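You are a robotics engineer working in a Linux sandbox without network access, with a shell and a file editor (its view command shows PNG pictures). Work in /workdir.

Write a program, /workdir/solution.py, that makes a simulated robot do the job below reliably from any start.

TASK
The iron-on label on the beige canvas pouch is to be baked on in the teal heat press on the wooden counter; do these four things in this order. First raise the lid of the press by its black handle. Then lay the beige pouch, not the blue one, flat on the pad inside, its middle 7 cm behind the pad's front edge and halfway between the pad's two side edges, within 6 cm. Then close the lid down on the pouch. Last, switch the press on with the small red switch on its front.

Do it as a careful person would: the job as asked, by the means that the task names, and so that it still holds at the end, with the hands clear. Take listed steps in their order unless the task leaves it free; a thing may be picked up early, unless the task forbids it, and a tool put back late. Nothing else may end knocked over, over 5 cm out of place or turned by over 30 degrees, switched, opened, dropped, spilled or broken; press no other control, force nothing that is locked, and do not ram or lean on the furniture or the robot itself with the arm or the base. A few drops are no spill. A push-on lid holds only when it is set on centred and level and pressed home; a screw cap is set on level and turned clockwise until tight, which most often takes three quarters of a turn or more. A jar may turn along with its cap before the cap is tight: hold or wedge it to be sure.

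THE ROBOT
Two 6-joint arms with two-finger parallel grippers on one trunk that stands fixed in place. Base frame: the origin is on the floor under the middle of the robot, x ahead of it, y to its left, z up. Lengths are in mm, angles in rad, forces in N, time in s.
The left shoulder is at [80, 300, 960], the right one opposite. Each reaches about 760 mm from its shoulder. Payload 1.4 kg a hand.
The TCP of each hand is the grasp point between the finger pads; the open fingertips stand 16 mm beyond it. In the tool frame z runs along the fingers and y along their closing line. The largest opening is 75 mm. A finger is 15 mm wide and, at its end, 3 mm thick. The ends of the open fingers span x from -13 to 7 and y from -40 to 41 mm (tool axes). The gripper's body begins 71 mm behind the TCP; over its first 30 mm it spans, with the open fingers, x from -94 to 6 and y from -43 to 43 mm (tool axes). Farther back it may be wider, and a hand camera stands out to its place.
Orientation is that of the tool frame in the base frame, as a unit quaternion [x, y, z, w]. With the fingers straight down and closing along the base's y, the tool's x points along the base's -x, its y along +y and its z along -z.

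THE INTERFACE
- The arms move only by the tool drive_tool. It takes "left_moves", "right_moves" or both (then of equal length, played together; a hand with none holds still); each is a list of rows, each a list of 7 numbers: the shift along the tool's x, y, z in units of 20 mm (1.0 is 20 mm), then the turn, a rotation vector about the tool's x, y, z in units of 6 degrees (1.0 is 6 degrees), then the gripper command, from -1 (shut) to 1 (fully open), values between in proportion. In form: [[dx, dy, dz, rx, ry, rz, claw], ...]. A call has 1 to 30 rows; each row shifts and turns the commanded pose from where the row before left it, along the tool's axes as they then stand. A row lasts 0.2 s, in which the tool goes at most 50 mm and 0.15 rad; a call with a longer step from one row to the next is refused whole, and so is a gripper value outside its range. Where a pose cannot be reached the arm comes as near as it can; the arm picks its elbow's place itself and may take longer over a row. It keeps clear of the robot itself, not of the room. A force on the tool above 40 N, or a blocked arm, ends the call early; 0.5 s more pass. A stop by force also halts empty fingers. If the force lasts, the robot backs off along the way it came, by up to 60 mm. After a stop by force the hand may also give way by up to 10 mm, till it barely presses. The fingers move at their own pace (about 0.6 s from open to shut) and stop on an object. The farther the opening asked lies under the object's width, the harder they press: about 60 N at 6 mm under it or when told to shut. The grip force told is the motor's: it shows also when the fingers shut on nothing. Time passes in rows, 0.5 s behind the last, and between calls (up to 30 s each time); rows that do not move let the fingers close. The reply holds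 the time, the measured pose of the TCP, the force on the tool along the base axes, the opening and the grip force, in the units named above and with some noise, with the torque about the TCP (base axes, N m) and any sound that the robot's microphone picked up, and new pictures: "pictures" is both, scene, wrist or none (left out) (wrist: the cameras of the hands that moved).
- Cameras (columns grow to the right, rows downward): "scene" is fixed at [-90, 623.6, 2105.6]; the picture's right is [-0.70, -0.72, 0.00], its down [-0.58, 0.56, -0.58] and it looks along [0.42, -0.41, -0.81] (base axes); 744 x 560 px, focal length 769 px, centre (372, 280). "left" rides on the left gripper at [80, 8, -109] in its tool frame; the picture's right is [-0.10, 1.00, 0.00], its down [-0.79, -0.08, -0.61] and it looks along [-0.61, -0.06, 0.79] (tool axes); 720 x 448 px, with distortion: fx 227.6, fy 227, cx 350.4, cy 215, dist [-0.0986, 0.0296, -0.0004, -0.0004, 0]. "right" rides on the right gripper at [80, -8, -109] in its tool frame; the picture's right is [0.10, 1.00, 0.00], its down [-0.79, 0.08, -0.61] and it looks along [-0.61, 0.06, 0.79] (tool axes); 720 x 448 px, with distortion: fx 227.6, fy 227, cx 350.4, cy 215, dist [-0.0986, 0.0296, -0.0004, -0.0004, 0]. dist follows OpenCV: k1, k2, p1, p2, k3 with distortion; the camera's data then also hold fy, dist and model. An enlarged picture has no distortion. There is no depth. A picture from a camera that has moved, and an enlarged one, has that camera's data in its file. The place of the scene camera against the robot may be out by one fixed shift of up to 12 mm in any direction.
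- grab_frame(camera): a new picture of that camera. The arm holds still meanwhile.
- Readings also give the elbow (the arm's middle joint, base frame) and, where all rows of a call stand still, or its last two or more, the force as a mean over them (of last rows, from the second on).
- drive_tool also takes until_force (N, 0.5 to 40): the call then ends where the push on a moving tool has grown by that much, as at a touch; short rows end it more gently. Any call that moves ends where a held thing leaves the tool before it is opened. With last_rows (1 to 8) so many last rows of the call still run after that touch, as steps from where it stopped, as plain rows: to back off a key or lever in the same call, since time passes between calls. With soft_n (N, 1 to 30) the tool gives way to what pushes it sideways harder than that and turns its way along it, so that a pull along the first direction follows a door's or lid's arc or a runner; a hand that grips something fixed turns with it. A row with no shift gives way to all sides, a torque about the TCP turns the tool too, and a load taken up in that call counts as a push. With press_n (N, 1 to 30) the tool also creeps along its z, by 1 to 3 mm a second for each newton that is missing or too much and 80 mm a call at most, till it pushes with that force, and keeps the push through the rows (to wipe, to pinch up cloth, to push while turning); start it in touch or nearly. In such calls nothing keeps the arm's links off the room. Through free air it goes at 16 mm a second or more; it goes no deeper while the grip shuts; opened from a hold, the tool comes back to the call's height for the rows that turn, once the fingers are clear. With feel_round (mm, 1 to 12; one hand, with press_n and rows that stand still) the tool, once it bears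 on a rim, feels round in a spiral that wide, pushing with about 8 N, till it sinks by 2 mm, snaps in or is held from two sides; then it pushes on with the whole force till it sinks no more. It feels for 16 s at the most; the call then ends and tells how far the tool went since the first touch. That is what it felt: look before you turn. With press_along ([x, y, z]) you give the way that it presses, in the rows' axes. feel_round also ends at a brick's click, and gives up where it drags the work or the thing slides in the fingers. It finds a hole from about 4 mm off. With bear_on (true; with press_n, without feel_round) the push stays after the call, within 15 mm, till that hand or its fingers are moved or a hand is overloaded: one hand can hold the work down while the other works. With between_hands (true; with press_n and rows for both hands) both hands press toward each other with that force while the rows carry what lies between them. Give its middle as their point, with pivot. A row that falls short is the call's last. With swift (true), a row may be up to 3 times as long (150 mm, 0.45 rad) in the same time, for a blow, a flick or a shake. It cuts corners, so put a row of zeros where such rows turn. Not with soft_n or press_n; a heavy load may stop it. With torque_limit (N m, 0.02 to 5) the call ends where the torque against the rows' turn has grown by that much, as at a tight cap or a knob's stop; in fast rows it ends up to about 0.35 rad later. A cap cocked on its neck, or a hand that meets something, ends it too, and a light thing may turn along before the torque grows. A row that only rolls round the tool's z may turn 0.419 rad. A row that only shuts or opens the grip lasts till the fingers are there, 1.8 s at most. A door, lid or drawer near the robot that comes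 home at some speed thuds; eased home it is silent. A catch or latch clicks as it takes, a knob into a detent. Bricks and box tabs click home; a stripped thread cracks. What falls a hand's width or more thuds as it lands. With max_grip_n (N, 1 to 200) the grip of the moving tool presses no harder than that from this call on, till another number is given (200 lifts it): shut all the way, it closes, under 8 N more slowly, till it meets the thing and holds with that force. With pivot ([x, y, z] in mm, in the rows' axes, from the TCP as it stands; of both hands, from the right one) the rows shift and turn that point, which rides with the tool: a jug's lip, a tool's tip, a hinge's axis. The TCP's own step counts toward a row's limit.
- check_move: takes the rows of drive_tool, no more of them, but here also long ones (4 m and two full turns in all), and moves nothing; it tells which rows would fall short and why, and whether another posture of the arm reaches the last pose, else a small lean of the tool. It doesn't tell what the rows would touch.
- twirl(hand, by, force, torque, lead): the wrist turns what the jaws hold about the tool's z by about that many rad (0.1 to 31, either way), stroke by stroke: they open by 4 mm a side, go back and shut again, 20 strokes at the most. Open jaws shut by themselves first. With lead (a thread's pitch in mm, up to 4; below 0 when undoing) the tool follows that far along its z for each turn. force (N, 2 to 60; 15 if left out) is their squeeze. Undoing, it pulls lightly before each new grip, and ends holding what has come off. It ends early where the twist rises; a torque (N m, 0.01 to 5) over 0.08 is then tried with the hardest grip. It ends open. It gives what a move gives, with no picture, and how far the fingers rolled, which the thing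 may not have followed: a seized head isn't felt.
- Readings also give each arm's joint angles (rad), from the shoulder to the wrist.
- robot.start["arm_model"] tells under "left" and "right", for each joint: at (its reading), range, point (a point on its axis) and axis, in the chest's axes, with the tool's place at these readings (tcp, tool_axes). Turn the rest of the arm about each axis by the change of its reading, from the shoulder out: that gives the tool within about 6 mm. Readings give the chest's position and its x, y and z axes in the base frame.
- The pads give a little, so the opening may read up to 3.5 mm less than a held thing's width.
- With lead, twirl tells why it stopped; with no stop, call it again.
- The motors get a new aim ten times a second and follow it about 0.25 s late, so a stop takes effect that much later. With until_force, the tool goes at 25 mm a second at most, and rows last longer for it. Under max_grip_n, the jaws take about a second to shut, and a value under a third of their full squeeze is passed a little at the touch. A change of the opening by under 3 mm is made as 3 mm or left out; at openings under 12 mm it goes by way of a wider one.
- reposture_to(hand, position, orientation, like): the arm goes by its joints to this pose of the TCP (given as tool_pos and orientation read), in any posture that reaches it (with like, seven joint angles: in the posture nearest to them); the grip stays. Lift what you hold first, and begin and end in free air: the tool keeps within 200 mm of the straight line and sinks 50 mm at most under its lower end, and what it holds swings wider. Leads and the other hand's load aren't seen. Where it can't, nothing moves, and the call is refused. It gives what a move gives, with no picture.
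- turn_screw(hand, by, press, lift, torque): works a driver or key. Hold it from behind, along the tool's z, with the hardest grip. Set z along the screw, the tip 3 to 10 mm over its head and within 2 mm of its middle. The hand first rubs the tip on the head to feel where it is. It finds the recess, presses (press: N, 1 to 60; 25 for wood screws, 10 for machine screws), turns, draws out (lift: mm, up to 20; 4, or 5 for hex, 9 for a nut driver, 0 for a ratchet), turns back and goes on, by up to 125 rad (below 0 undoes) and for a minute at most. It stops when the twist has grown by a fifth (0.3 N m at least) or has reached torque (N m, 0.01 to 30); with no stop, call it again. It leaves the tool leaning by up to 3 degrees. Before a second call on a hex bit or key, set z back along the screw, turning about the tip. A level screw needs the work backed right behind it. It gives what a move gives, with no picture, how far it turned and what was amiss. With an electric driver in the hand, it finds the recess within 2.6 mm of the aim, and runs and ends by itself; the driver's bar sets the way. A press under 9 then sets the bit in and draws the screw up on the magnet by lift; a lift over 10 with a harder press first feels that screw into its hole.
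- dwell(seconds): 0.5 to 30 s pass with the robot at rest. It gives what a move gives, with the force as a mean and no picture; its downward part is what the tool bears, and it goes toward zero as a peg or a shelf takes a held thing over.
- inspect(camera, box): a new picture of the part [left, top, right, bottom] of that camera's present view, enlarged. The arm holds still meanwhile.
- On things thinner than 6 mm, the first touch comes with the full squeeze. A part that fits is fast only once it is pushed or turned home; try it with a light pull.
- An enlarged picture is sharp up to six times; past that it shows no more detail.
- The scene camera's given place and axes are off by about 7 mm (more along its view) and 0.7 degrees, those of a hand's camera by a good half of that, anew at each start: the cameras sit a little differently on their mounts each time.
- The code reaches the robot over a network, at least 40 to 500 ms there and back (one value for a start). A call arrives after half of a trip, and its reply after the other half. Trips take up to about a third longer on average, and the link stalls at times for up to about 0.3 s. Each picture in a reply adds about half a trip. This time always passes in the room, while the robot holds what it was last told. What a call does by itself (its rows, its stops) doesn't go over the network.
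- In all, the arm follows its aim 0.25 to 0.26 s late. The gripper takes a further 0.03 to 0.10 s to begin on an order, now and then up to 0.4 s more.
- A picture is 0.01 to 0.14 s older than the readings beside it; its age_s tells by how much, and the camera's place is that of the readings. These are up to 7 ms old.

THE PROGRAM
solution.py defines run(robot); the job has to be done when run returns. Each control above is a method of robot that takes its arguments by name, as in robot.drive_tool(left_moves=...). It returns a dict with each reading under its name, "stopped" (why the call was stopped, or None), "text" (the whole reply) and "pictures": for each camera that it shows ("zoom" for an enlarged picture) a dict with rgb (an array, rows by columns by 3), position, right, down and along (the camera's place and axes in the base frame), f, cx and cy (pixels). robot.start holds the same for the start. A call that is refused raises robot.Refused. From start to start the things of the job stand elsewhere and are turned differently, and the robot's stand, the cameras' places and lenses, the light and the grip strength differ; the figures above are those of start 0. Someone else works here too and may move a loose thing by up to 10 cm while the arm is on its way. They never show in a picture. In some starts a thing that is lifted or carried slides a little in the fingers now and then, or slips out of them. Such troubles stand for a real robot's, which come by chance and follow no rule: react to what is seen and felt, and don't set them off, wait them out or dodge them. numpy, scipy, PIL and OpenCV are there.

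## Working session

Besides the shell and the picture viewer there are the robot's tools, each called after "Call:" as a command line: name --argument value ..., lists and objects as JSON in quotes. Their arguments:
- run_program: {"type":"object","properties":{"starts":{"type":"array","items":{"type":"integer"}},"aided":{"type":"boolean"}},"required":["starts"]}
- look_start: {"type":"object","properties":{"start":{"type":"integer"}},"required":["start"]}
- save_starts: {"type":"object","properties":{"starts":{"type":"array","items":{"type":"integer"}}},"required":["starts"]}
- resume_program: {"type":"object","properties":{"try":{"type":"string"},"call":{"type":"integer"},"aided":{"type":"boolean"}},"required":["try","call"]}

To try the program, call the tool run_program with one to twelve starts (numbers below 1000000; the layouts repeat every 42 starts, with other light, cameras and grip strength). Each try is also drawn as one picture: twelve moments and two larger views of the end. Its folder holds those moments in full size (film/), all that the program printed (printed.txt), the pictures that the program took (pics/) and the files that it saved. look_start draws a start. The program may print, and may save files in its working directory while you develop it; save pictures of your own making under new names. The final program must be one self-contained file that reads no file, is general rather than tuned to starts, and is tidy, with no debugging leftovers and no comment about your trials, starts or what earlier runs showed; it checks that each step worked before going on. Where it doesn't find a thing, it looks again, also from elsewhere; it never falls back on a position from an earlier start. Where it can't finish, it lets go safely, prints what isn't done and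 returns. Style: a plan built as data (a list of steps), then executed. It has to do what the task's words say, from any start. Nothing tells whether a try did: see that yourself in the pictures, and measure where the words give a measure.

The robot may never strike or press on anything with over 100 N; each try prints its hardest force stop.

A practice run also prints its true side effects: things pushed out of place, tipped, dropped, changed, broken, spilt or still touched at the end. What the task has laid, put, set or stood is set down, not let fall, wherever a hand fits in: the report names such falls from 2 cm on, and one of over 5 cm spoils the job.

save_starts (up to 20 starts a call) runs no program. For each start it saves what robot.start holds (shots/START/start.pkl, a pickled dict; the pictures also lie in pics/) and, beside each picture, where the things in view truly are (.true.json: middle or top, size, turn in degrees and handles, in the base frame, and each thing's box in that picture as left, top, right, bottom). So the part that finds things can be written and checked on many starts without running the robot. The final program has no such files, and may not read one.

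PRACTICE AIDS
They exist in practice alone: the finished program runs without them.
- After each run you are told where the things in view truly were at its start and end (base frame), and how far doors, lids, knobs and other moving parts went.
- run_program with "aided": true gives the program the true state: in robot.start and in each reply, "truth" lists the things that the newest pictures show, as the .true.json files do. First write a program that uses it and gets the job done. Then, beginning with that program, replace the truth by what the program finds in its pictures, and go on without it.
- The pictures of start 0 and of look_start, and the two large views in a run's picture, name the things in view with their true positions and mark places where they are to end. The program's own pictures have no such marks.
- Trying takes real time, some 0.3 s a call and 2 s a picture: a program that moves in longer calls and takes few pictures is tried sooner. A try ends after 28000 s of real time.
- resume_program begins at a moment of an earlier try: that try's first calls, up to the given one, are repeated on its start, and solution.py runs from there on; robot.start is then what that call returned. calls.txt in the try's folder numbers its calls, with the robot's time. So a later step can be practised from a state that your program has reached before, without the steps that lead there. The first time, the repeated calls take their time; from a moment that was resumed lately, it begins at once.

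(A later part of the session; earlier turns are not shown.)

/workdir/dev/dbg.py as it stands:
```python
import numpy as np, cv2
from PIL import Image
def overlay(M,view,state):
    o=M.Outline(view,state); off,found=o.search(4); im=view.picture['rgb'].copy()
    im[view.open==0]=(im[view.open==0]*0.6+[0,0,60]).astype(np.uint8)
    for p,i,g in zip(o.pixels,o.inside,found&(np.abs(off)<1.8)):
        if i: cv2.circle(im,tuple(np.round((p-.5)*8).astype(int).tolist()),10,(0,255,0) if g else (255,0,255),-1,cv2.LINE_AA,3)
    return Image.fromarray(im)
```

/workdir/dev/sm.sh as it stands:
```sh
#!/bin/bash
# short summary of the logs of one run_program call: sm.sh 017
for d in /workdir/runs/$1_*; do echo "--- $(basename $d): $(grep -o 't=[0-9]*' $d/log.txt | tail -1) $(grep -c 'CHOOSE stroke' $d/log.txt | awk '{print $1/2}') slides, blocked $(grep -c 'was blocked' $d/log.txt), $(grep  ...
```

Call:
run_program --starts '[21,23,24,25,26,27,28,29,30,31,32,33]' --aided true

```text
start 21: the program ran to its end; ended at 218 s after 114 calls; force stops 0; side effects: none; picture: runs/025_start21/film.png
truly, at the start (base frame, mm): heat press lid middle [706.0, 200.0, 957.0], turned to -0.0 degrees (shut 0.0, open 55.0); canvas pouch middle [644.0, -115.0, 853.0], turned -29.0 degrees; heat press power switch middle [539.0, 80.0, 874.0], turned to -0.0 degrees (shut 0.0, open 40.0); heat press heat dial middle [540.0, 150.0, 882.0], turned to 0.0 degrees (shut 0.0, open 180.0); tumble dryer start button middle [504.0, 465.0, 760.0], slid to -0.0 (shut 0.0, open 2.0); creased cotton square middle [680.0, -460.0, 865.0], its own corners [[552.0, -335.0, 867.0], [551.0, -583.0, 864.0], [809.0, -582.0, 865.0], [810.0, -335.0, 864.0]], 99% lying open; wool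 pressing mat middle [680.0, -460.0, 856.0], turned -90.0 degrees; tumble dryer power button middle [504.0, 570.0, 760.0], slid to -0.0 (shut 0.0, open 2.0); mug middle [650.0, 520.0, 897.0], turned -90.0 degrees
truly, at the end (base frame, mm): heat press lid middle [706.0, 200.0, 958.0], turned to 0.3 degrees (shut 0.0, open 55.0); canvas pouch middle [631.0, 199.0, 928.0], turned -3.0 degrees; heat press power switch middle [539.0, 80.0, 882.0], turned to 40.0 degrees (shut 0.0, open 40.0); tumble dryer start button middle [504.0, 465.0, 760.0], slid to -0.0 (shut 0.0, open 2.0)
truly, parts that move: heat press lid turns from 0 (shut) to 55 (open) degrees: -0 at the start, -0 to 51 on the way, 0.3 at the end; heat press power switch turns from 0 (shut) to 40 (open) degrees: -0 at the start, -0 to 40 on the way, 40 at the end; heat press heat dial turns from 0 (shut) to 180 (open) degrees: 0 at the start, 0 to 0 on the way, 0 at the end; tumble dryer start button slides from 0 (shut) to 2 (open) mm: -0 at the start, -0 to -0 on the way, -0 at the end; tumble dryer power button slides from 0 (shut) to 2 (open) mm: -0 at the start, -0 to -0 on the way, -0 at the end; pressing bench top left drawer slides from 0 (shut) to 353 (open) mm: 0 at the start, 0 to 0 on the way, 0 at the end; kettle switch turns from 0 (shut) to 14 (open) degrees: 0 at the start, 0 to 0 on the way, 0 at the end
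all steps are done

start 23: the program ran to its end; ended at 202 s after 100 calls; force stops 0; side effects: none; picture: runs/025_start23/film.png
truly, at the start (base frame, mm): heat press lid middle [706.0, 200.0, 957.0], turned to -0.0 degrees (shut 0.0, open 55.0); canvas pouch middle [639.0, -116.0, 853.0], turned -145.0 degrees; heat press power switch middle [539.0, 80.0, 874.0], turned to -0.0 degrees (shut 0.0, open 40.0); heat press heat dial middle [540.0, 150.0, 882.0], turned to 0.0 degrees (shut 0.0, open 180.0); tumble dryer start button middle [504.0, 465.0, 760.0], slid to -0.0 (shut 0.0, open 2.0); creased cotton square middle [680.0, -460.0, 865.0], its own corners [[552.0, -335.0, 867.0], [551.0, -583.0, 864.0], [809.0, -582.0, 865.0], [810.0, -335.0, 864.0]], 99% lying open; wool pressing mat middle [680.0, -460.0, 856.0], turned -90.0 degrees; tumble dryer power button middle [504.0, 570.0, 760.0], slid to -0.0 (shut 0.0, open 2.0); mug middle [650.0, 520.0, 897.0], turned -90.0 degrees
truly, at the end (base frame, mm): heat press lid middle [706.0, 200.0, 958.0], turned to 0.3 degrees (shut 0.0, open 55.0); canvas pouch middle [637.0, 203.0, 928.0], turned -119.0 degrees; heat press power switch middle [539.0, 80.0, 882.0], turned to 40.0 degrees (shut 0.0, open 40.0)
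truly, parts that move: heat press lid turns from 0 (shut) to 55 (open) degrees: -0 at the start, -0 to 51.7 on the way, 0.3 at the end; heat press power switch turns from 0 (shut) to 40 (open) degrees: -0 at the start, -0 to 40 on the way, 40 at the end; heat press heat dial turns from 0 (shut) to 180 (open) degrees: 0 at the start, 0 to 0 on the way, 0 at the end; tumble dryer start button slides from 0 (shut) to 2 (open) mm: -0 at the start, -0 to -0 on the way, -0 at the end; tumble dryer power button slides from 0 (shut) to 2 (open) mm: -0 at the start, -0 to -0 on the way, -0 at the end; pressing bench top left drawer slides from 0 (shut) to 353 (open) mm: 0 at the start, 0 to 0 on the way, 0 at the end; kettle switch turns from 0 (shut) to 14 (open) degrees: 0 at the start, 0 to 0 on the way, 0 at the end; tumble dryer program dial turns from 0 (shut) to 315 (open) degrees: -0 at the start, -0 to -0 on the way, -0 at the end
all steps are done

start 24: the program ran to its end; ended at 206 s after 102 calls; force stops 0; side effects: none; picture: runs/025_start24/film.png
truly, at the start (base frame, mm): heat press lid middle [676.0, -323.0, 957.0], turned to -0.0 degrees (shut 0.0, open 55.0); canvas pouch middle [386.0, -443.0, 853.0], turned 121.0 degrees; heat press power switch middle [473.0, -289.0, 874.0], turned to -0.0 degrees (shut 0.0, open 40.0); heat press heat dial middle [523.0, -241.0, 882.0], turned to 0.0 degrees (shut 0.0, open 180.0); pressing bench top left drawer middle [610.0, -440.0, 650.0], slid to 0.0 (shut 0.0, open 353.0); heat press middle [711.0, -357.0, 910.0], turned -135.0 degrees
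truly, at the end (base frame, mm): heat press lid middle [676.0, -322.0, 958.0], turned to 0.3 degrees (shut 0.0, open 55.0); canvas pouch middle [620.0, -269.0, 928.0], turned 151.0 degrees; heat press pad top [672.0, -318.0, 925.0], turned -135.0 degrees; heat press power switch middle [473.0, -289.0, 882.0], turned to 40.0 degrees (shut 0.0, open 40.0); creased cotton square middle [191.0, -771.0, 865.0], its own corners [[188.0, -592.0, 867.0], [13.0, -767.0, 864.0], [196.0, -949.0, 865.0], [371.0, -774.0, 864.0]], 99% lying open; wool pressing mat middle [191.0, -771.0, 856.0], turned -135.0 degrees
truly, parts that move: heat press lid turns from 0 (shut) to 55 (open) degrees: -0 at the start, -0 to 51.2 on the way, 0.3 at the end; heat press power switch turns from 0 (shut) to 40 (open) degrees: -0 at the start, -0 to 40 on the way, 40 at the end; heat press heat dial turns from 0 (shut) to 180 (open) degrees: 0 at the start, 0 to 0 on the way, 0 at the end; pressing bench top left drawer slides from 0 (shut) to 353 (open) mm: 0 at the start, 0 to 0 on the way, 0 at the end; tumble dryer start button slides from 0 (shut) to 2 (open) mm: -0 at the start, -0 to -0 on the way, -0 at the end; kettle switch turns from 0 (shut) to 14 (open) degrees: 0 at the start, 0 to 0 on the way, 0 at the end
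all steps are done

start 25: the program ran to its end; ended at 19 s after 11 calls; force stops 0; side effects: none; picture: runs/025_start25/film.png
truly, at the start (base frame, mm): heat press lid middle [706.0, 150.0, 957.0], turned to -0.0 degrees (shut 0.0, open 55.0); canvas pouch middle [604.0, -145.0, 853.0], turned 64.0 degrees; heat press power switch middle [539.0, 30.0, 874.0], turned to -0.0 degrees (shut 0.0, open 40.0); tumble dryer start button middle [504.0, 415.0, 760.0], slid to -0.0 (shut 0.0, open 2.0); heat press heat dial middle [540.0, 100.0, 882.0], turned to 0.0 degrees (shut 0.0, open 180.0); tumble dryer power button middle [504.0, 520.0, 760.0], slid to -0.0 (shut 0.0, open 2.0); mug middle [650.0, 470.0, 897.0], turned -90.0 degrees; creased cotton square middle [680.0, -510.0, 865.0], its own corners [[552.0, -385.0, 867.0], [551.0, -633.0, 864.0], [809.0, -632.0, 865.0], [810.0, -385.0, 864.0]], 99% lying open; wool pressing mat middle [680.0, -510.0, 856.0], turned -90.0 degrees; heat press middle [755.0, 150.0, 910.0], turned -90.0 degrees; tumble dryer program dial middle [496.0, 675.0, 776.0], turned to -0.0 degrees (shut 0.0, open 315.0); kettle switch middle [803.0, 483.0, 888.0], turned to 0.0 degrees (shut 0.0, open 14.0)
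truly, at the end (base frame, mm): heat press lid middle [706.0, 150.0, 957.0], turned to -0.0 degrees (shut 0.0, open 55.0); canvas pouch middle [604.0, -145.0, 853.0], turned 64.0 degrees; heat press power switch middle [539.0, 30.0, 874.0], turned to -0.0 degrees (shut 0.0, open 40.0); tumble dryer power button middle [504.0, 520.0, 760.0], slid to -0.0 (shut 0.0, open 2.0); tumble dryer program dial middle [496.0, 675.0, 776.0], turned to -0.0 degrees (shut 0.0, open 315.0); tumble dryer start button middle [504.0, 415.0, 760.0], slid to -0.0 (shut 0.0, open 2.0); mug middle [650.0, 470.0, 897.0], turned -90.0 degrees
truly, parts that move: heat press lid turns from 0 (shut) to 55 (open) degrees: -0 at the start, -0 to -0 on the way, -0 at the end; heat press power switch turns from 0 (shut) to 40 (open) degrees: -0 at the start, -0 to -0 on the way, -0 at the end; tumble dryer start button slides from 0 (shut) to 2 (open) mm: -0 at the start, -0 to -0 on the way, -0 at the end; heat press heat dial turns from 0 (shut) to 180 (open) degrees: 0 at the start, 0 to 0 on the way, 0 at the end; tumble dryer power button slides from 0 (shut) to 2 (open) mm: -0 at the start, -0 to -0 on the way, -0 at the end; tumble dryer program dial turns from 0 (shut) to 315 (open) degrees: -0 at the start, -0 to -0 on the way, -0 at the end; kettle switch turns from 0 (shut) to 14 (open) degrees: 0 at the start, 0 to 0 on the way, 0 at the end
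raise the lid: no arm can reach it; looking again
raise the lid: no arm can reach it; looking again
raise the lid: no arm can reach it; looking again
raise the lid: no arm can reach it; looking again
raise the lid: no arm can reach it; looking again
not done: raise the lid, lay the beige pouch on the pad, close the lid, switch the press on

start 26: the program ran to its end; ended at 179 s after 101 calls; force stops 0; side effects: none; picture: runs/025_start26/film.png
truly, at the start (base frame, mm): heat press lid middle [676.0, -323.0, 957.0], turned to -0.0 degrees (shut 0.0, open 55.0); canvas pouch middle [416.0, -479.0, 853.0], turned 161.0 degrees; heat press power switch middle [473.0, -289.0, 874.0], turned to -0.0 degrees (shut 0.0, open 40.0); heat press heat dial middle [523.0, -241.0, 882.0], turned to 0.0 degrees (shut 0.0, open 180.0); pressing bench top left drawer middle [610.0, -440.0, 650.0], slid to 0.0 (shut 0.0, open 353.0); heat press middle [711.0, -357.0, 910.0], turned -135.0 degrees
truly, at the end (base frame, mm): heat press lid middle [676.0, -322.0, 958.0], turned to 0.3 degrees (shut 0.0, open 55.0); canvas pouch middle [621.0, -273.0, 928.0], turned -174.0 degrees; heat press pad top [672.0, -318.0, 925.0], turned -135.0 degrees; heat press power switch middle [473.0, -289.0, 882.0], turned to 40.0 degrees (shut 0.0, open 40.0); creased cotton square middle [191.0, -771.0, 865.0], its own corners [[188.0, -592.0, 867.0], [13.0, -767.0, 864.0], [196.0, -949.0, 865.0], [371.0, -774.0, 864.0]], 99% lying open; wool pressing mat middle [191.0, -771.0, 856.0], turned -135.0 degrees
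truly, parts that move: heat press lid turns from 0 (shut) to 55 (open) degrees: -0 at the start, -0 to 51.6 on the way, 0.3 at the end; heat press power switch turns from 0 (shut) to 40 (open) degrees: -0 at the start, -0 to 40 on the way, 40 at the end; heat press heat dial turns from 0 (shut) to 180 (open) degrees: 0 at the start, 0 to 0 on the way, 0 at the end; pressing bench top left drawer slides from 0 (shut) to 353 (open) mm: 0 at the start, 0 to 0 on the way, 0 at the end; kettle switch turns from 0 (shut) to 14 (open) degrees: 0 at the start, 0 to 0 on the way, 0 at the end
all steps are done

start 27: the program ran to its end; ended at 262 s after 145 calls; force stops 0; side effects: none; picture: runs/025_start27/film.png
truly, at the start (base frame, mm): heat press lid middle [706.0, 250.0, 957.0], turned to -0.0 degrees (shut 0.0, open 55.0); canvas pouch middle [578.0, -30.0, 853.0], turned -64.0 degrees; heat press power switch middle [539.0, 130.0, 874.0], turned to -0.0 degrees (shut 0.0, open 40.0); heat press heat dial middle [540.0, 200.0, 882.0], turned to 0.0 degrees (shut 0.0, open 180.0); creased cotton square middle [680.0, -410.0, 865.0], its own corners [[552.0, -285.0, 867.0], [551.0, -533.0, 864.0], [809.0, -532.0, 865.0], [810.0, -285.0, 864.0]], 99% lying open; wool pressing mat middle [680.0, -410.0, 856.0], turned -90.0 degrees; tumble dryer start button middle [504.0, 515.0, 760.0], slid to -0.0 (shut 0.0, open 2.0); tumble dryer power button middle [504.0, 620.0, 760.0], slid to -0.0 (shut 0.0, open 2.0); mug middle [650.0, 570.0, 897.0], turned -90.0 degrees
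truly, at the end (base frame, mm): heat press lid middle [706.0, 250.0, 958.0], turned to 0.2 degrees (shut 0.0, open 55.0); canvas pouch middle [634.0, 251.0, 928.0], turned -19.0 degrees; heat press power switch middle [539.0, 130.0, 882.0], turned to 40.0 degrees (shut 0.0, open 40.0); tumble dryer start button middle [504.0, 515.0, 760.0], slid to -0.0 (shut 0.0, open 2.0); mug middle [650.0, 570.0, 897.0], turned -90.0 degrees
truly, parts that move: heat press lid turns from 0 (shut) to 55 (open) degrees: -0 at the start, -0 to 51.8 on the way, 0.2 at the end; heat press power switch turns from 0 (shut) to 40 (open) degrees: -0 at the start, -0 to 40 on the way, 40 at the end; heat press heat dial turns from 0 (shut) to 180 (open) degrees: 0 at the start, 0 to 0 on the way, 0 at the end; tumble dryer start button slides from 0 (shut) to 2 (open) mm: -0 at the start, -0 to -0 on the way, -0 at the end; tumble dryer power button slides from 0 (shut) to 2 (open) mm: -0 at the start, -0 to -0 on the way, -0 at the end; pressing bench top left drawer slides from 0 (shut) to 353 (open) mm: 0 at the start, 0 to 0 on the way, 0 at the end; kettle switch turns from 0 (shut) to 14 (open) degrees: 0 at the start, 0 to 0 on the way, 0 at the end
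lay the beige pouch on the pad: the pouch is not between the fingers; looking again
all steps are done

start 28: the program ran to its end; ended at 221 s after 106 calls; force stops 0; side effects: none; picture: runs/025_start28/film.png
truly, at the start (base frame, mm): heat press lid middle [706.0, 200.0, 957.0], turned to -0.0 degrees (shut 0.0, open 55.0); canvas pouch middle [652.0, -116.0, 853.0], turned -27.0 degrees; heat press power switch middle [539.0, 80.0, 874.0], turned to -0.0 degrees (shut 0.0, open 40.0); heat press heat dial middle [540.0, 150.0, 882.0], turned to 0.0 degrees (shut 0.0, open 180.0); tumble dryer start button middle [504.0, 465.0, 760.0], slid to -0.0 (shut 0.0, open 2.0); creased cotton square middle [680.0, -460.0, 865.0], its own corners [[552.0, -335.0, 867.0], [551.0, -583.0, 864.0], [809.0, -582.0, 865.0], [810.0, -335.0, 864.0]], 99% lying open; wool pressing mat middle [680.0, -460.0, 856.0], turned -90.0 degrees; tumble dryer power button middle [504.0, 570.0, 760.0], slid to -0.0 (shut 0.0, open 2.0); mug middle [650.0, 520.0, 897.0], turned -90.0 degrees
truly, at the end (base frame, mm): heat press lid middle [706.0, 200.0, 958.0], turned to 0.3 degrees (shut 0.0, open 55.0); canvas pouch middle [628.0, 199.0, 928.0], turned 8.0 degrees; heat press power switch middle [539.0, 80.0, 882.0], turned to 40.0 degrees (shut 0.0, open 40.0); tumble dryer start button middle [504.0, 465.0, 760.0], slid to -0.0 (shut 0.0, open 2.0)
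truly, parts that move: heat press lid turns from 0 (shut) to 55 (open) degrees: -0 at the start, -0 to 50.6 on the way, 0.3 at the end; heat press power switch turns from 0 (shut) to 40 (open) degrees: -0 at the start, -0 to 40 on the way, 40 at the end; heat press heat dial turns from 0 (shut) to 180 (open) degrees: 0 at the start, 0 to 0 on the way, 0 at the end; tumble dryer start button slides from 0 (shut) to 2 (open) mm: -0 at the start, -0 to -0 on the way, -0 at the end; tumble dryer power button slides from 0 (shut) to 2 (open) mm: -0 at the start, -0 to -0 on the way, -0 at the end; kettle switch turns from 0 (shut) to 14 (open) degrees: 0 at the start, 0 to 0 on the way, 0 at the end; pressing bench top left drawer slides from 0 (shut) to 353 (open) mm: 0 at the start, 0 to 0 on the way, 0 at the end
all steps are done

start 29: the program ran to its end; ended at 226 s after 115 calls; force stops 0; side effects: none; picture: runs/025_start29/film.png
truly, at the start (base frame, mm): heat press lid middle [706.0, 200.0, 957.0], turned to -0.0 degrees (shut 0.0, open 55.0); canvas pouch middle [630.0, -110.0, 853.0], turned 82.0 degrees; heat press power switch middle [539.0, 80.0, 874.0], turned to -0.0 degrees (shut 0.0, open 40.0); heat press heat dial middle [540.0, 150.0, 882.0], turned to 0.0 degrees (shut 0.0, open 180.0); tumble dryer start button middle [504.0, 465.0, 760.0], slid to -0.0 (shut 0.0, open 2.0); creased cotton square middle [680.0, -460.0, 865.0], its own corners [[552.0, -335.0, 867.0], [551.0, -583.0, 864.0], [809.0, -582.0, 865.0], [810.0, -335.0, 864.0]], 99% lying open; wool pressing mat middle [680.0, -460.0, 856.0], turned -90.0 degrees; tumble dryer power button middle [504.0, 570.0, 760.0], slid to -0.0 (shut 0.0, open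 2.0); mug middle [650.0, 520.0, 897.0], turned -90.0 degrees
truly, at the end (base frame, mm): heat press lid middle [706.0, 200.0, 958.0], turned to 0.2 degrees (shut 0.0, open 55.0); canvas pouch middle [656.0, 196.0, 928.0], turned 119.0 degrees; heat press power switch middle [539.0, 80.0, 882.0], turned to 40.0 degrees (shut 0.0, open 40.0)
truly, parts that move: heat press lid turns from 0 (shut) to 55 (open) degrees: -0 at the start, -0 to 50.6 on the way, 0.2 at the end; heat press power switch turns from 0 (shut) to 40 (open) degrees: -0 at the start, -0 to 40 on the way, 40 at the end; heat press heat dial turns from 0 (shut) to 180 (open) degrees: 0 at the start, 0 to 0 on the way, 0 at the end; tumble dryer start button slides from 0 (shut) to 2 (open) mm: -0 at the start, -0 to -0 on the way, -0 at the end; tumble dryer power button slides from 0 (shut) to 2 (open) mm: -0 at the start, -0 to -0 on the way, -0 at the end; kettle switch turns from 0 (shut) to 14 (open) degrees: 0 at the start, 0 to 0 on the way, 0 at the end; pressing bench top left drawer slides from 0 (shut) to 353 (open) mm: 0 at the start, 0 to 0 on the way, 0 at the end; tumble dryer program dial turns from 0 (shut) to 315 (open) degrees: -0 at the start, -0 to -0 on the way, -0 at the end
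all steps are done

start 30: the program ran to its end; ended at 238 s after 122 calls; force stops 0; side effects: none; picture: runs/025_start30/film.png
truly, at the start (base frame, mm): heat press lid middle [706.0, 250.0, 957.0], turned to -0.0 degrees (shut 0.0, open 55.0); canvas pouch middle [599.0, -43.0, 853.0], turned 155.0 degrees; heat press power switch middle [539.0, 130.0, 874.0], turned to -0.0 degrees (shut 0.0, open 40.0); heat press heat dial middle [540.0, 200.0, 882.0], turned to 0.0 degrees (shut 0.0, open 180.0); creased cotton square middle [680.0, -410.0, 865.0], its own corners [[552.0, -285.0, 867.0], [551.0, -533.0, 864.0], [809.0, -532.0, 865.0], [810.0, -285.0, 864.0]], 99% lying open; wool pressing mat middle [680.0, -410.0, 856.0], turned -90.0 degrees; tumble dryer start button middle [504.0, 515.0, 760.0], slid to -0.0 (shut 0.0, open 2.0); tumble dryer power button middle [504.0, 620.0, 760.0], slid to -0.0 (shut 0.0, open 2.0); mug middle [650.0, 570.0, 897.0], turned -90.0 degrees
truly, at the end (base frame, mm): heat press lid middle [706.0, 250.0, 958.0], turned to 0.3 degrees (shut 0.0, open 55.0); canvas pouch middle [658.0, 251.0, 928.0], turned -170.0 degrees; heat press power switch middle [539.0, 130.0, 882.0], turned to 40.0 degrees (shut 0.0, open 40.0)
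truly, parts that move: heat press lid turns from 0 (shut) to 55 (open) degrees: -0 at the start, -0 to 50.9 on the way, 0.3 at the end; heat press power switch turns from 0 (shut) to 40 (open) degrees: -0 at the start, -0 to 40 on the way, 40 at the end; heat press heat dial turns from 0 (shut) to 180 (open) degrees: 0 at the start, 0 to 0 on the way, 0 at the end; tumble dryer start button slides from 0 (shut) to 2 (open) mm: -0 at the start, -0 to -0 on the way, -0 at the end; tumble dryer power button slides from 0 (shut) to 2 (open) mm: -0 at the start, -0 to -0 on the way, -0 at the end; pressing bench top left drawer slides from 0 (shut) to 353 (open) mm: 0 at the start, 0 to 0 on the way, 0 at the end; kettle switch turns from 0 (shut) to 14 (open) degrees: 0 at the start, 0 to 0 on the way, 0 at the end; kettle lid turns from 0 (shut) to 82 (open) degrees: -0 at the start, -0 to -0 on the way, -0 at the end
lay the beige pouch on the pad: the pouch has been moved; looking again
all steps are done

start 31: the program ran to its end; ended at 213 s after 105 calls; force stops 0; side effects: none; picture: runs/025_start31/film.png
truly, at the start (base frame, mm): heat press lid middle [706.0, 250.0, 957.0], turned to -0.0 degrees (shut 0.0, open 55.0); canvas pouch middle [598.0, -36.0, 853.0], turned 174.0 degrees; heat press power switch middle [539.0, 130.0, 874.0], turned to -0.0 degrees (shut 0.0, open 40.0); heat press heat dial middle [540.0, 200.0, 882.0], turned to 0.0 degrees (shut 0.0, open 180.0); creased cotton square middle [680.0, -410.0, 865.0], its own corners [[552.0, -285.0, 867.0], [551.0, -533.0, 864.0], [809.0, -532.0, 865.0], [810.0, -285.0, 864.0]], 99% lying open; wool pressing mat middle [680.0, -410.0, 856.0], turned -90.0 degrees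; tumble dryer start button middle [504.0, 515.0, 760.0], slid to -0.0 (shut 0.0, open 2.0); tumble dryer power button middle [504.0, 620.0, 760.0], slid to -0.0 (shut 0.0, open 2.0); mug middle [650.0, 570.0, 897.0], turned -90.0 degrees
truly, at the end (base frame, mm): heat press lid middle [706.0, 250.0, 958.0], turned to 0.3 degrees (shut 0.0, open 55.0); canvas pouch middle [621.0, 250.0, 928.0], turned -151.0 degrees; heat press power switch middle [539.0, 130.0, 882.0], turned to 40.0 degrees (shut 0.0, open 40.0)
truly, parts that move: heat press lid turns from 0 (shut) to 55 (open) degrees: -0 at the start, -0 to 51.6 on the way, 0.3 at the end; heat press power switch turns from 0 (shut) to 40 (open) degrees: -0 at the start, -0 to 40 on the way, 40 at the end; heat press heat dial turns from 0 (shut) to 180 (open) degrees: 0 at the start, 0 to 0 on the way, 0 at the end; tumble dryer start button slides from 0 (shut) to 2 (open) mm: -0 at the start, -0 to -0 on the way, -0 at the end; tumble dryer power button slides from 0 (shut) to 2 (open) mm: -0 at the start, -0 to -0 on the way, -0 at the end; pressing bench top left drawer slides from 0 (shut) to 353 (open) mm: 0 at the start, 0 to 0 on the way, 0 at the end; kettle switch turns from 0 (shut) to 14 (open) degrees: 0 at the start, 0 to 0 on the way, 0 at the end
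all steps are done

start 32: the program ran to its end; ended at 204 s after 113 calls; force stops 0; side effects: none; picture: runs/025_start32/film.png
truly, at the start (base frame, mm): heat press lid middle [706.0, 300.0, 957.0], turned to -0.0 degrees (shut 0.0, open 55.0); canvas pouch middle [592.0, -4.0, 853.0], turned -130.0 degrees; heat press power switch middle [539.0, 180.0, 874.0], turned to -0.0 degrees (shut 0.0, open 40.0); heat press heat dial middle [540.0, 250.0, 882.0], turned to 0.0 degrees (shut 0.0, open 180.0); creased cotton square middle [680.0, -360.0, 865.0], its own corners [[552.0, -235.0, 867.0], [551.0, -483.0, 864.0], [809.0, -482.0, 865.0], [810.0, -235.0, 864.0]], 99% lying open; wool pressing mat middle [680.0, -360.0, 856.0], turned -90.0 degrees; tumble dryer start button middle [504.0, 565.0, 760.0], slid to -0.0 (shut 0.0, open 2.0); tumble dryer power button middle [504.0, 670.0, 760.0], slid to -0.0 (shut 0.0, open 2.0); heat press middle [755.0, 300.0, 910.0], turned -90.0 degrees
truly, at the end (base frame, mm): heat press lid middle [706.0, 300.0, 958.0], turned to 0.3 degrees (shut 0.0, open 55.0); canvas pouch middle [652.0, 301.0, 928.0], turned -87.0 degrees; heat press power switch middle [539.0, 180.0, 882.0], turned to 40.0 degrees (shut 0.0, open 40.0); heat press heat dial middle [540.0, 250.0, 882.0], turned to 0.0 degrees (shut 0.0, open 180.0)
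truly, parts that move: heat press lid turns from 0 (shut) to 55 (open) degrees: -0 at the start, -0 to 53.6 on the way, 0.3 at the end; heat press power switch turns from 0 (shut) to 40 (open) degrees: -0 at the start, -0 to 40 on the way, 40 at the end; heat press heat dial turns from 0 (shut) to 180 (open) degrees: 0 at the start, 0 to 0 on the way, 0 at the end; tumble dryer start button slides from 0 (shut) to 2 (open) mm: -0 at the start, -0 to -0 on the way, -0 at the end; tumble dryer power button slides from 0 (shut) to 2 (open) mm: -0 at the start, -0 to -0 on the way, -0 at the end; pressing bench top left drawer slides from 0 (shut) to 353 (open) mm: 0 at the start, 0 to 0 on the way, 0 at the end; kettle switch turns from 0 (shut) to 14 (open) degrees: 0 at the start, 0 to 0 on the way, 0 at the end
all steps are done

start 33: the program ran to its end; ended at 335 s after 163 calls; force stops 0; side effects: none; picture: runs/025_start33/film.png
truly, at the start (base frame, mm): heat press lid middle [706.0, 300.0, 957.0], turned to -0.0 degrees (shut 0.0, open 55.0); canvas pouch middle [589.0, -5.0, 853.0], turned -72.0 degrees; heat press power switch middle [539.0, 180.0, 874.0], turned to -0.0 degrees (shut 0.0, open 40.0); heat press heat dial middle [540.0, 250.0, 882.0], turned to 0.0 degrees (shut 0.0, open 180.0); creased cotton square middle [680.0, -360.0, 865.0], its own corners [[552.0, -235.0, 867.0], [551.0, -483.0, 864.0], [809.0, -482.0, 865.0], [810.0, -235.0, 864.0]], 99% lying open; wool pressing mat middle [680.0, -360.0, 856.0], turned -90.0 degrees; tumble dryer start button middle [504.0, 565.0, 760.0], slid to -0.0 (shut 0.0, open 2.0); tumble dryer power button middle [504.0, 670.0, 760.0], slid to -0.0 (shut 0.0, open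 2.0)
truly, at the end (base frame, mm): heat press lid middle [706.0, 300.0, 958.0], turned to 0.3 degrees (shut 0.0, open 55.0); canvas pouch middle [654.0, 302.0, 928.0], turned 33.0 degrees; heat press power switch middle [539.0, 180.0, 882.0], turned to 40.0 degrees (shut 0.0, open 40.0)
truly, parts that move: heat press lid turns from 0 (shut) to 55 (open) degrees: -0 at the start, -0 to 53.1 on the way, 0.3 at the end; heat press power switch turns from 0 (shut) to 40 (open) degrees: -0 at the start, -0 to 40 on the way, 40 at the end; heat press heat dial turns from 0 (shut) to 180 (open) degrees: 0 at the start, 0 to 0 on the way, 0 at the end; tumble dryer start button slides from 0 (shut) to 2 (open) mm: -0 at the start, -0 to -0 on the way, -0 at the end; tumble dryer power button slides from 0 (shut) to 2 (open) mm: -0 at the start, -0 to -0 on the way, -0 at the end; pressing bench top left drawer slides from 0 (shut) to 353 (open) mm: 0 at the start, 0 to 0 on the way, 0 at the end; orange iron heat dial turns from 0 (shut) to 270 (open) degrees: 0 at the start, 0 to 0 on the way, 0 at the end; kettle switch turns from 0 (shut) to 14 (open) degrees: 0 at the start, 0 to 0 on the way, 0 at the end
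lay the beige pouch on the pad: the pouch is not between the fingers; looking again
all steps are done
```

```bash
cd /workdir; dev/sm.sh 025
```

```text
--- 025_start21: t=218 1 slides, blocked 2, pouch [81. -1. 78.] yaw 177 tilt 0 TRUE lid 0.3 sw 40.0
--- 025_start23: t=201 1 slides, blocked 2, pouch [87.  3. 78.] yaw 61 tilt 0 TRUE lid 0.3 sw 40.0
--- 025_start24: t=205 1 slides, blocked 0, pouch [78.6 -1.4 78. ] yaw 16 tilt 0 TRUE lid 0.3 sw 40.0
--- 025_start25: t=14 0 slides, blocked 0, pouch [  54. -295.    3.] yaw 64 tilt 0 TRUE lid -0.0 sw -0.0
!!! raise the lid: no arm can reach it; looking again
!!! raise the lid: no arm can reach it; looking again
!!! raise the lid: no arm can reach it; looking again
!!! raise the lid: no arm can reach it; looking again
!!! raise the lid: no arm can reach it; looking again
!!! not done: raise the lid, lay the beige pouch on the pad, close the lid, switch the press on
--- 025_start26: t=179 1 slides, blocked 0, pouch [82.1 -3.5 78. ] yaw 51 tilt 0 TRUE lid 0.3 sw 40.0
--- 025_start27: t=262 2 slides, blocked 2, pouch [84.  1. 78.] yaw 161 tilt 0 TRUE lid 0.2 sw 40.0
!!! lay the beige pouch on the pad: the pouch is not between the fingers; looking again
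--- 025_start28: t=220 1 slides, blocked 1, pouch [78. -1. 78.] yaw 8 tilt 0 TRUE lid 0.3 sw 40.0
--- 025_start29: t=226 2 slides, blocked 1, pouch [106.  -4.  78.] yaw 119 tilt 0 TRUE lid 0.2 sw 40.0
--- 025_start30: t=237 3 slides, blocked 1, pouch [108.   1.  78.] yaw 10 tilt 0 TRUE lid 0.3 sw 40.0
!!! lay the beige pouch on the pad: the pouch has been moved; looking again
--- 025_start31: t=213 1 slides, blocked 2, pouch [71.  0. 78.] yaw 29 tilt 0 TRUE lid 0.3 sw 40.0
--- 025_start32: t=204 2 slides, blocked 2, pouch [102.   1.  78.] yaw 93 tilt 0 TRUE lid 0.3 sw 40.0
--- 025_start33: t=335 2 slides, blocked 2, pouch [104.   2.  78.] yaw 33 tilt 0 TRUE lid 0.3 sw 40.0
!!! lay the beige pouch on the pad: the pouch is not between the fingers; looking again
     #72 ["right hand out of reach, approached as far as the arm can: row 7 (row 7: the arm would meet the robot's body; short by 12.0 mm and 0.0 rad)"]
     #142 ["left hand out of reach, approached as far as the arm can: row 1 (row 1: the arm can't take that pose from this posture; short by 0.0 mm and 0.07 rad)"]
```

```bash
cd /workdir; ls; ls dev; wc -l dev/main.py; cat dev/lg.sh dev/sm.sh; cat dev/wrap.py
```

```text
dev
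pics
runs
shots
solution.py
start0
summ.py
__pycache__
calib.pkl
calib.py
dbg.py
ex_slide.py
fake.py
kin.py
lg.sh
lib.py
main.py
main_v1.py
model.py
mont.py
part1_old.py
reach.py
rp.py
sm.sh
t1.py
t2.py
t3.py
t4.py
t5.py
t6.py
t7.py
t8.py
t9.py
vis.py
wrap.py
1332 dev/main.py
#!/bin/bash
# usage: lg.sh run from to
sed 's/ | TRUE/ |/; s/ switch=0.0//; s/ sw -0.0//; s/ tilt 0//; s/\[ */[/g; s/  */ /g; s/ pw=3.0//' /workdir/runs/$1/log.txt | grep -v 'CHOOSE laying\|survey #' | sed -n "${2:-1},${3:-999}p" | cut -c1-${4:-200}
#!/bin/bash
# short summary of the logs of one run_program call: sm.sh 017
for d in /workdir/runs/$1_*; do echo "--- $(basename $d): $(grep -o 't=[0-9]*' $d/log.txt | tail -1) $(grep -c 'CHOOSE stroke' $d/log.txt | awk '{print $1/2}') slides, blocked $(grep -c 'was blocked' $d/log.txt), $(grep -o 'pouch \[.*' $d/log.txt | tail -1) $(grep -o 'TRUE lid.* sw [-0-9.]*' $d/log.txt | tail -1)"; grep -h '^!!!\|stopped\|out of reach\|FAILED\|Error\|thud' $d/log.txt | grep -v 'was blocked\|all steps are done' | cut -c1-170; done
"""development wrapper: logs around main.py"""
import sys, time, functools, traceback
sys.path.insert(0,'/workdir/dev')
sys.modules.pop('main',None)
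import numpy as np, main as M
from dbg import overlay
np.set_printoptions(precision=1,suppress=True,linewidth=220)
LOG=open('log.txt','w') if not getattr(sys,'offline',0) else sys.stdout
def log(*a): print(*a,file=LOG,flush=True)
def fmt(x):
    if isinstance(x,M.Arm): return x.hand
    if isinstance(x,(tuple,list)): return '('+' '.join(fmt(y) for y in x)+')'
    if isinstance(x,(float,np.floating)): return '%.1f'%x
    return str(x)
def st(s): return ' '.join('%s=%.1f'%(k.replace('pouch_','p'),v) for k,v in s.items() if k not in M.CAMERA_KEYS and k!='edge')
N=[0]; TR={}
def truth(cell):
    out=''
    for t in cell.readings.get('truth') or []:
        if t['name']=='heat press lid':
            TR['lid']=t['now']; v=M.unit(t['axis']); u=np.array([v[1],-v[0],0]); TR['A']=np.column_stack([u,v,M.W]); TR['O']=np.array(t['pivot'])-TR['A']@M.HINGE
    for t in cell.readings.get('truth') or []:
        if t['name']=='heat press power switch': TR['sw']=t['now']
        if t['name']=='canvas pouch' and 'O' in TR:
            c=(np.array(t['centre'])-TR['O'])@TR['A']
            if abs(c[0]-387)>15: out+=' pouch %s yaw %.0f tilt %s'%(c,(t['yaw']-np.degrees(np.arctan2(TR['A'][1,0],TR['A'][0,0])))%180,t['tilt'])
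    return (' | TRUE lid %s sw %s'%(TR.get('lid'),TR.get('sw'))+out) if TR else ''
_call=M.Cell.call
def call(self,control,**kw):
    N[0]+=1; r=_call(self,control,**kw)
    ex=[l for l in r['text'].split('\n') if not l.startswith(('left_','right_','time_s','chest','stops so far')) and 'joints allow' not in l and l.strip()]
    if ex and control!='grab_frame': log('     #%d'%N[0],[e[:200] for e in ex])
    return r
M.Cell.call=call
_aims=M.Arm.aims
def aims(self,poses,*a,**k):
    self.target=poses[-1] if poses else None; return _aims(self,poses,*a,**k)
M.Arm.aims=aims
_drive=M.Arm.drive
def drive(self,aims,**kw):
    r=_drive(self,aims,**kw); p,R=self.pose; t=getattr(self,'target',None) or (p,R); self.target=None
    log('  #%d %s t=%.0f %s p'%(N[0],self.hand[0],self.cell.readings['time_s'],sys._getframe(1).f_code.co_name[:4]+'/'+sys._getframe(2).f_code.co_name[:6]),p,'err',p-t[0],np.degrees(M.rotation_vector(R@t[1].T)),'w',self.read('width'),'F',np.round(self.read('contact_force')),'lead',np.degrees(self.aim-self.joints),'m %.2f'%self.chain.margin(self.joints),truth(self.cell))
    return r
M.Arm.drive=drive
_settle=M.Arm.settle
def settle(self):
    if self.aim_is_exact: return
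    p0=self.pose; j0=self.joints; f=self.pose_at(j0); t0=self.cell.readings['time_s']
    _settle(self); p,R=self.pose
    log('  SETTLE #%d'%N[0],self.hand,'dt %.1f'%(self.cell.readings['time_s']-t0),'moved',p-p0[0],np.degrees(M.rotation_vector(R@p0[1].T)),'dj',np.degrees(self.joints-j0),'fk-read',f[0]-p0[0],np.degrees(M.rotation_vector(f[1]@p0[1].T)))
M.Arm.settle=settle
_look=M.Cell.look
def look(self,arm):
    try: view,m=_look(self,arm)
    except M.Setback as e: log('LOOK FAILED',N[0],e); raise
    log('LOOK #%d'%N[0],arm.hand,'d',M.correction_in(m.state),'tot',arm.shift,np.degrees(M.rotation_vector(arm.spin)),'good %.0f/%.0f'%(m.weights@m.good,m.weights.sum()),'label %d/%d'%(m.good[m.names=='label'].sum(),(m.names=='label').sum()),st(self.state),truth(self))
    if not getattr(sys,'offline',0): overlay(M,view,m.state).save('ov%03d.jpg'%N[0],quality=85)
    return view,m
M.Cell.look=look
_survey=M.Cell.survey
def survey(self):
    r=_survey(self); log('  survey #%d'%N[0],r,st(self.state),truth(self)); return r
M.Cell.survey=survey
_choose=M.Cell.choose
def choose(self,plan,keys):
    t=time.process_time(); r=_choose(self,plan,keys); log('CHOOSE',plan.__name__,'%.2f'%r[0],fmt(r[1]),r[2] and 'base %.2f margin %.2f'%(r[2].cost,min(r[2].arm.chain.margin(r[2].arm.solve(p)) for p in r[2].poses)),'cpu %.1f'%(time.process_time()-t)); return r
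M.Cell.choose=choose
_co=M.carry_out
def co(cell,step):
    log('=====',step.name); return _co(cell,step)
M.carry_out=co
def pr(*a): print(*a); log('!!!',*a)
M.print=pr
def run(robot):
    try: M.run(robot)
    except Exception: log(traceback.format_exc()); raise
```

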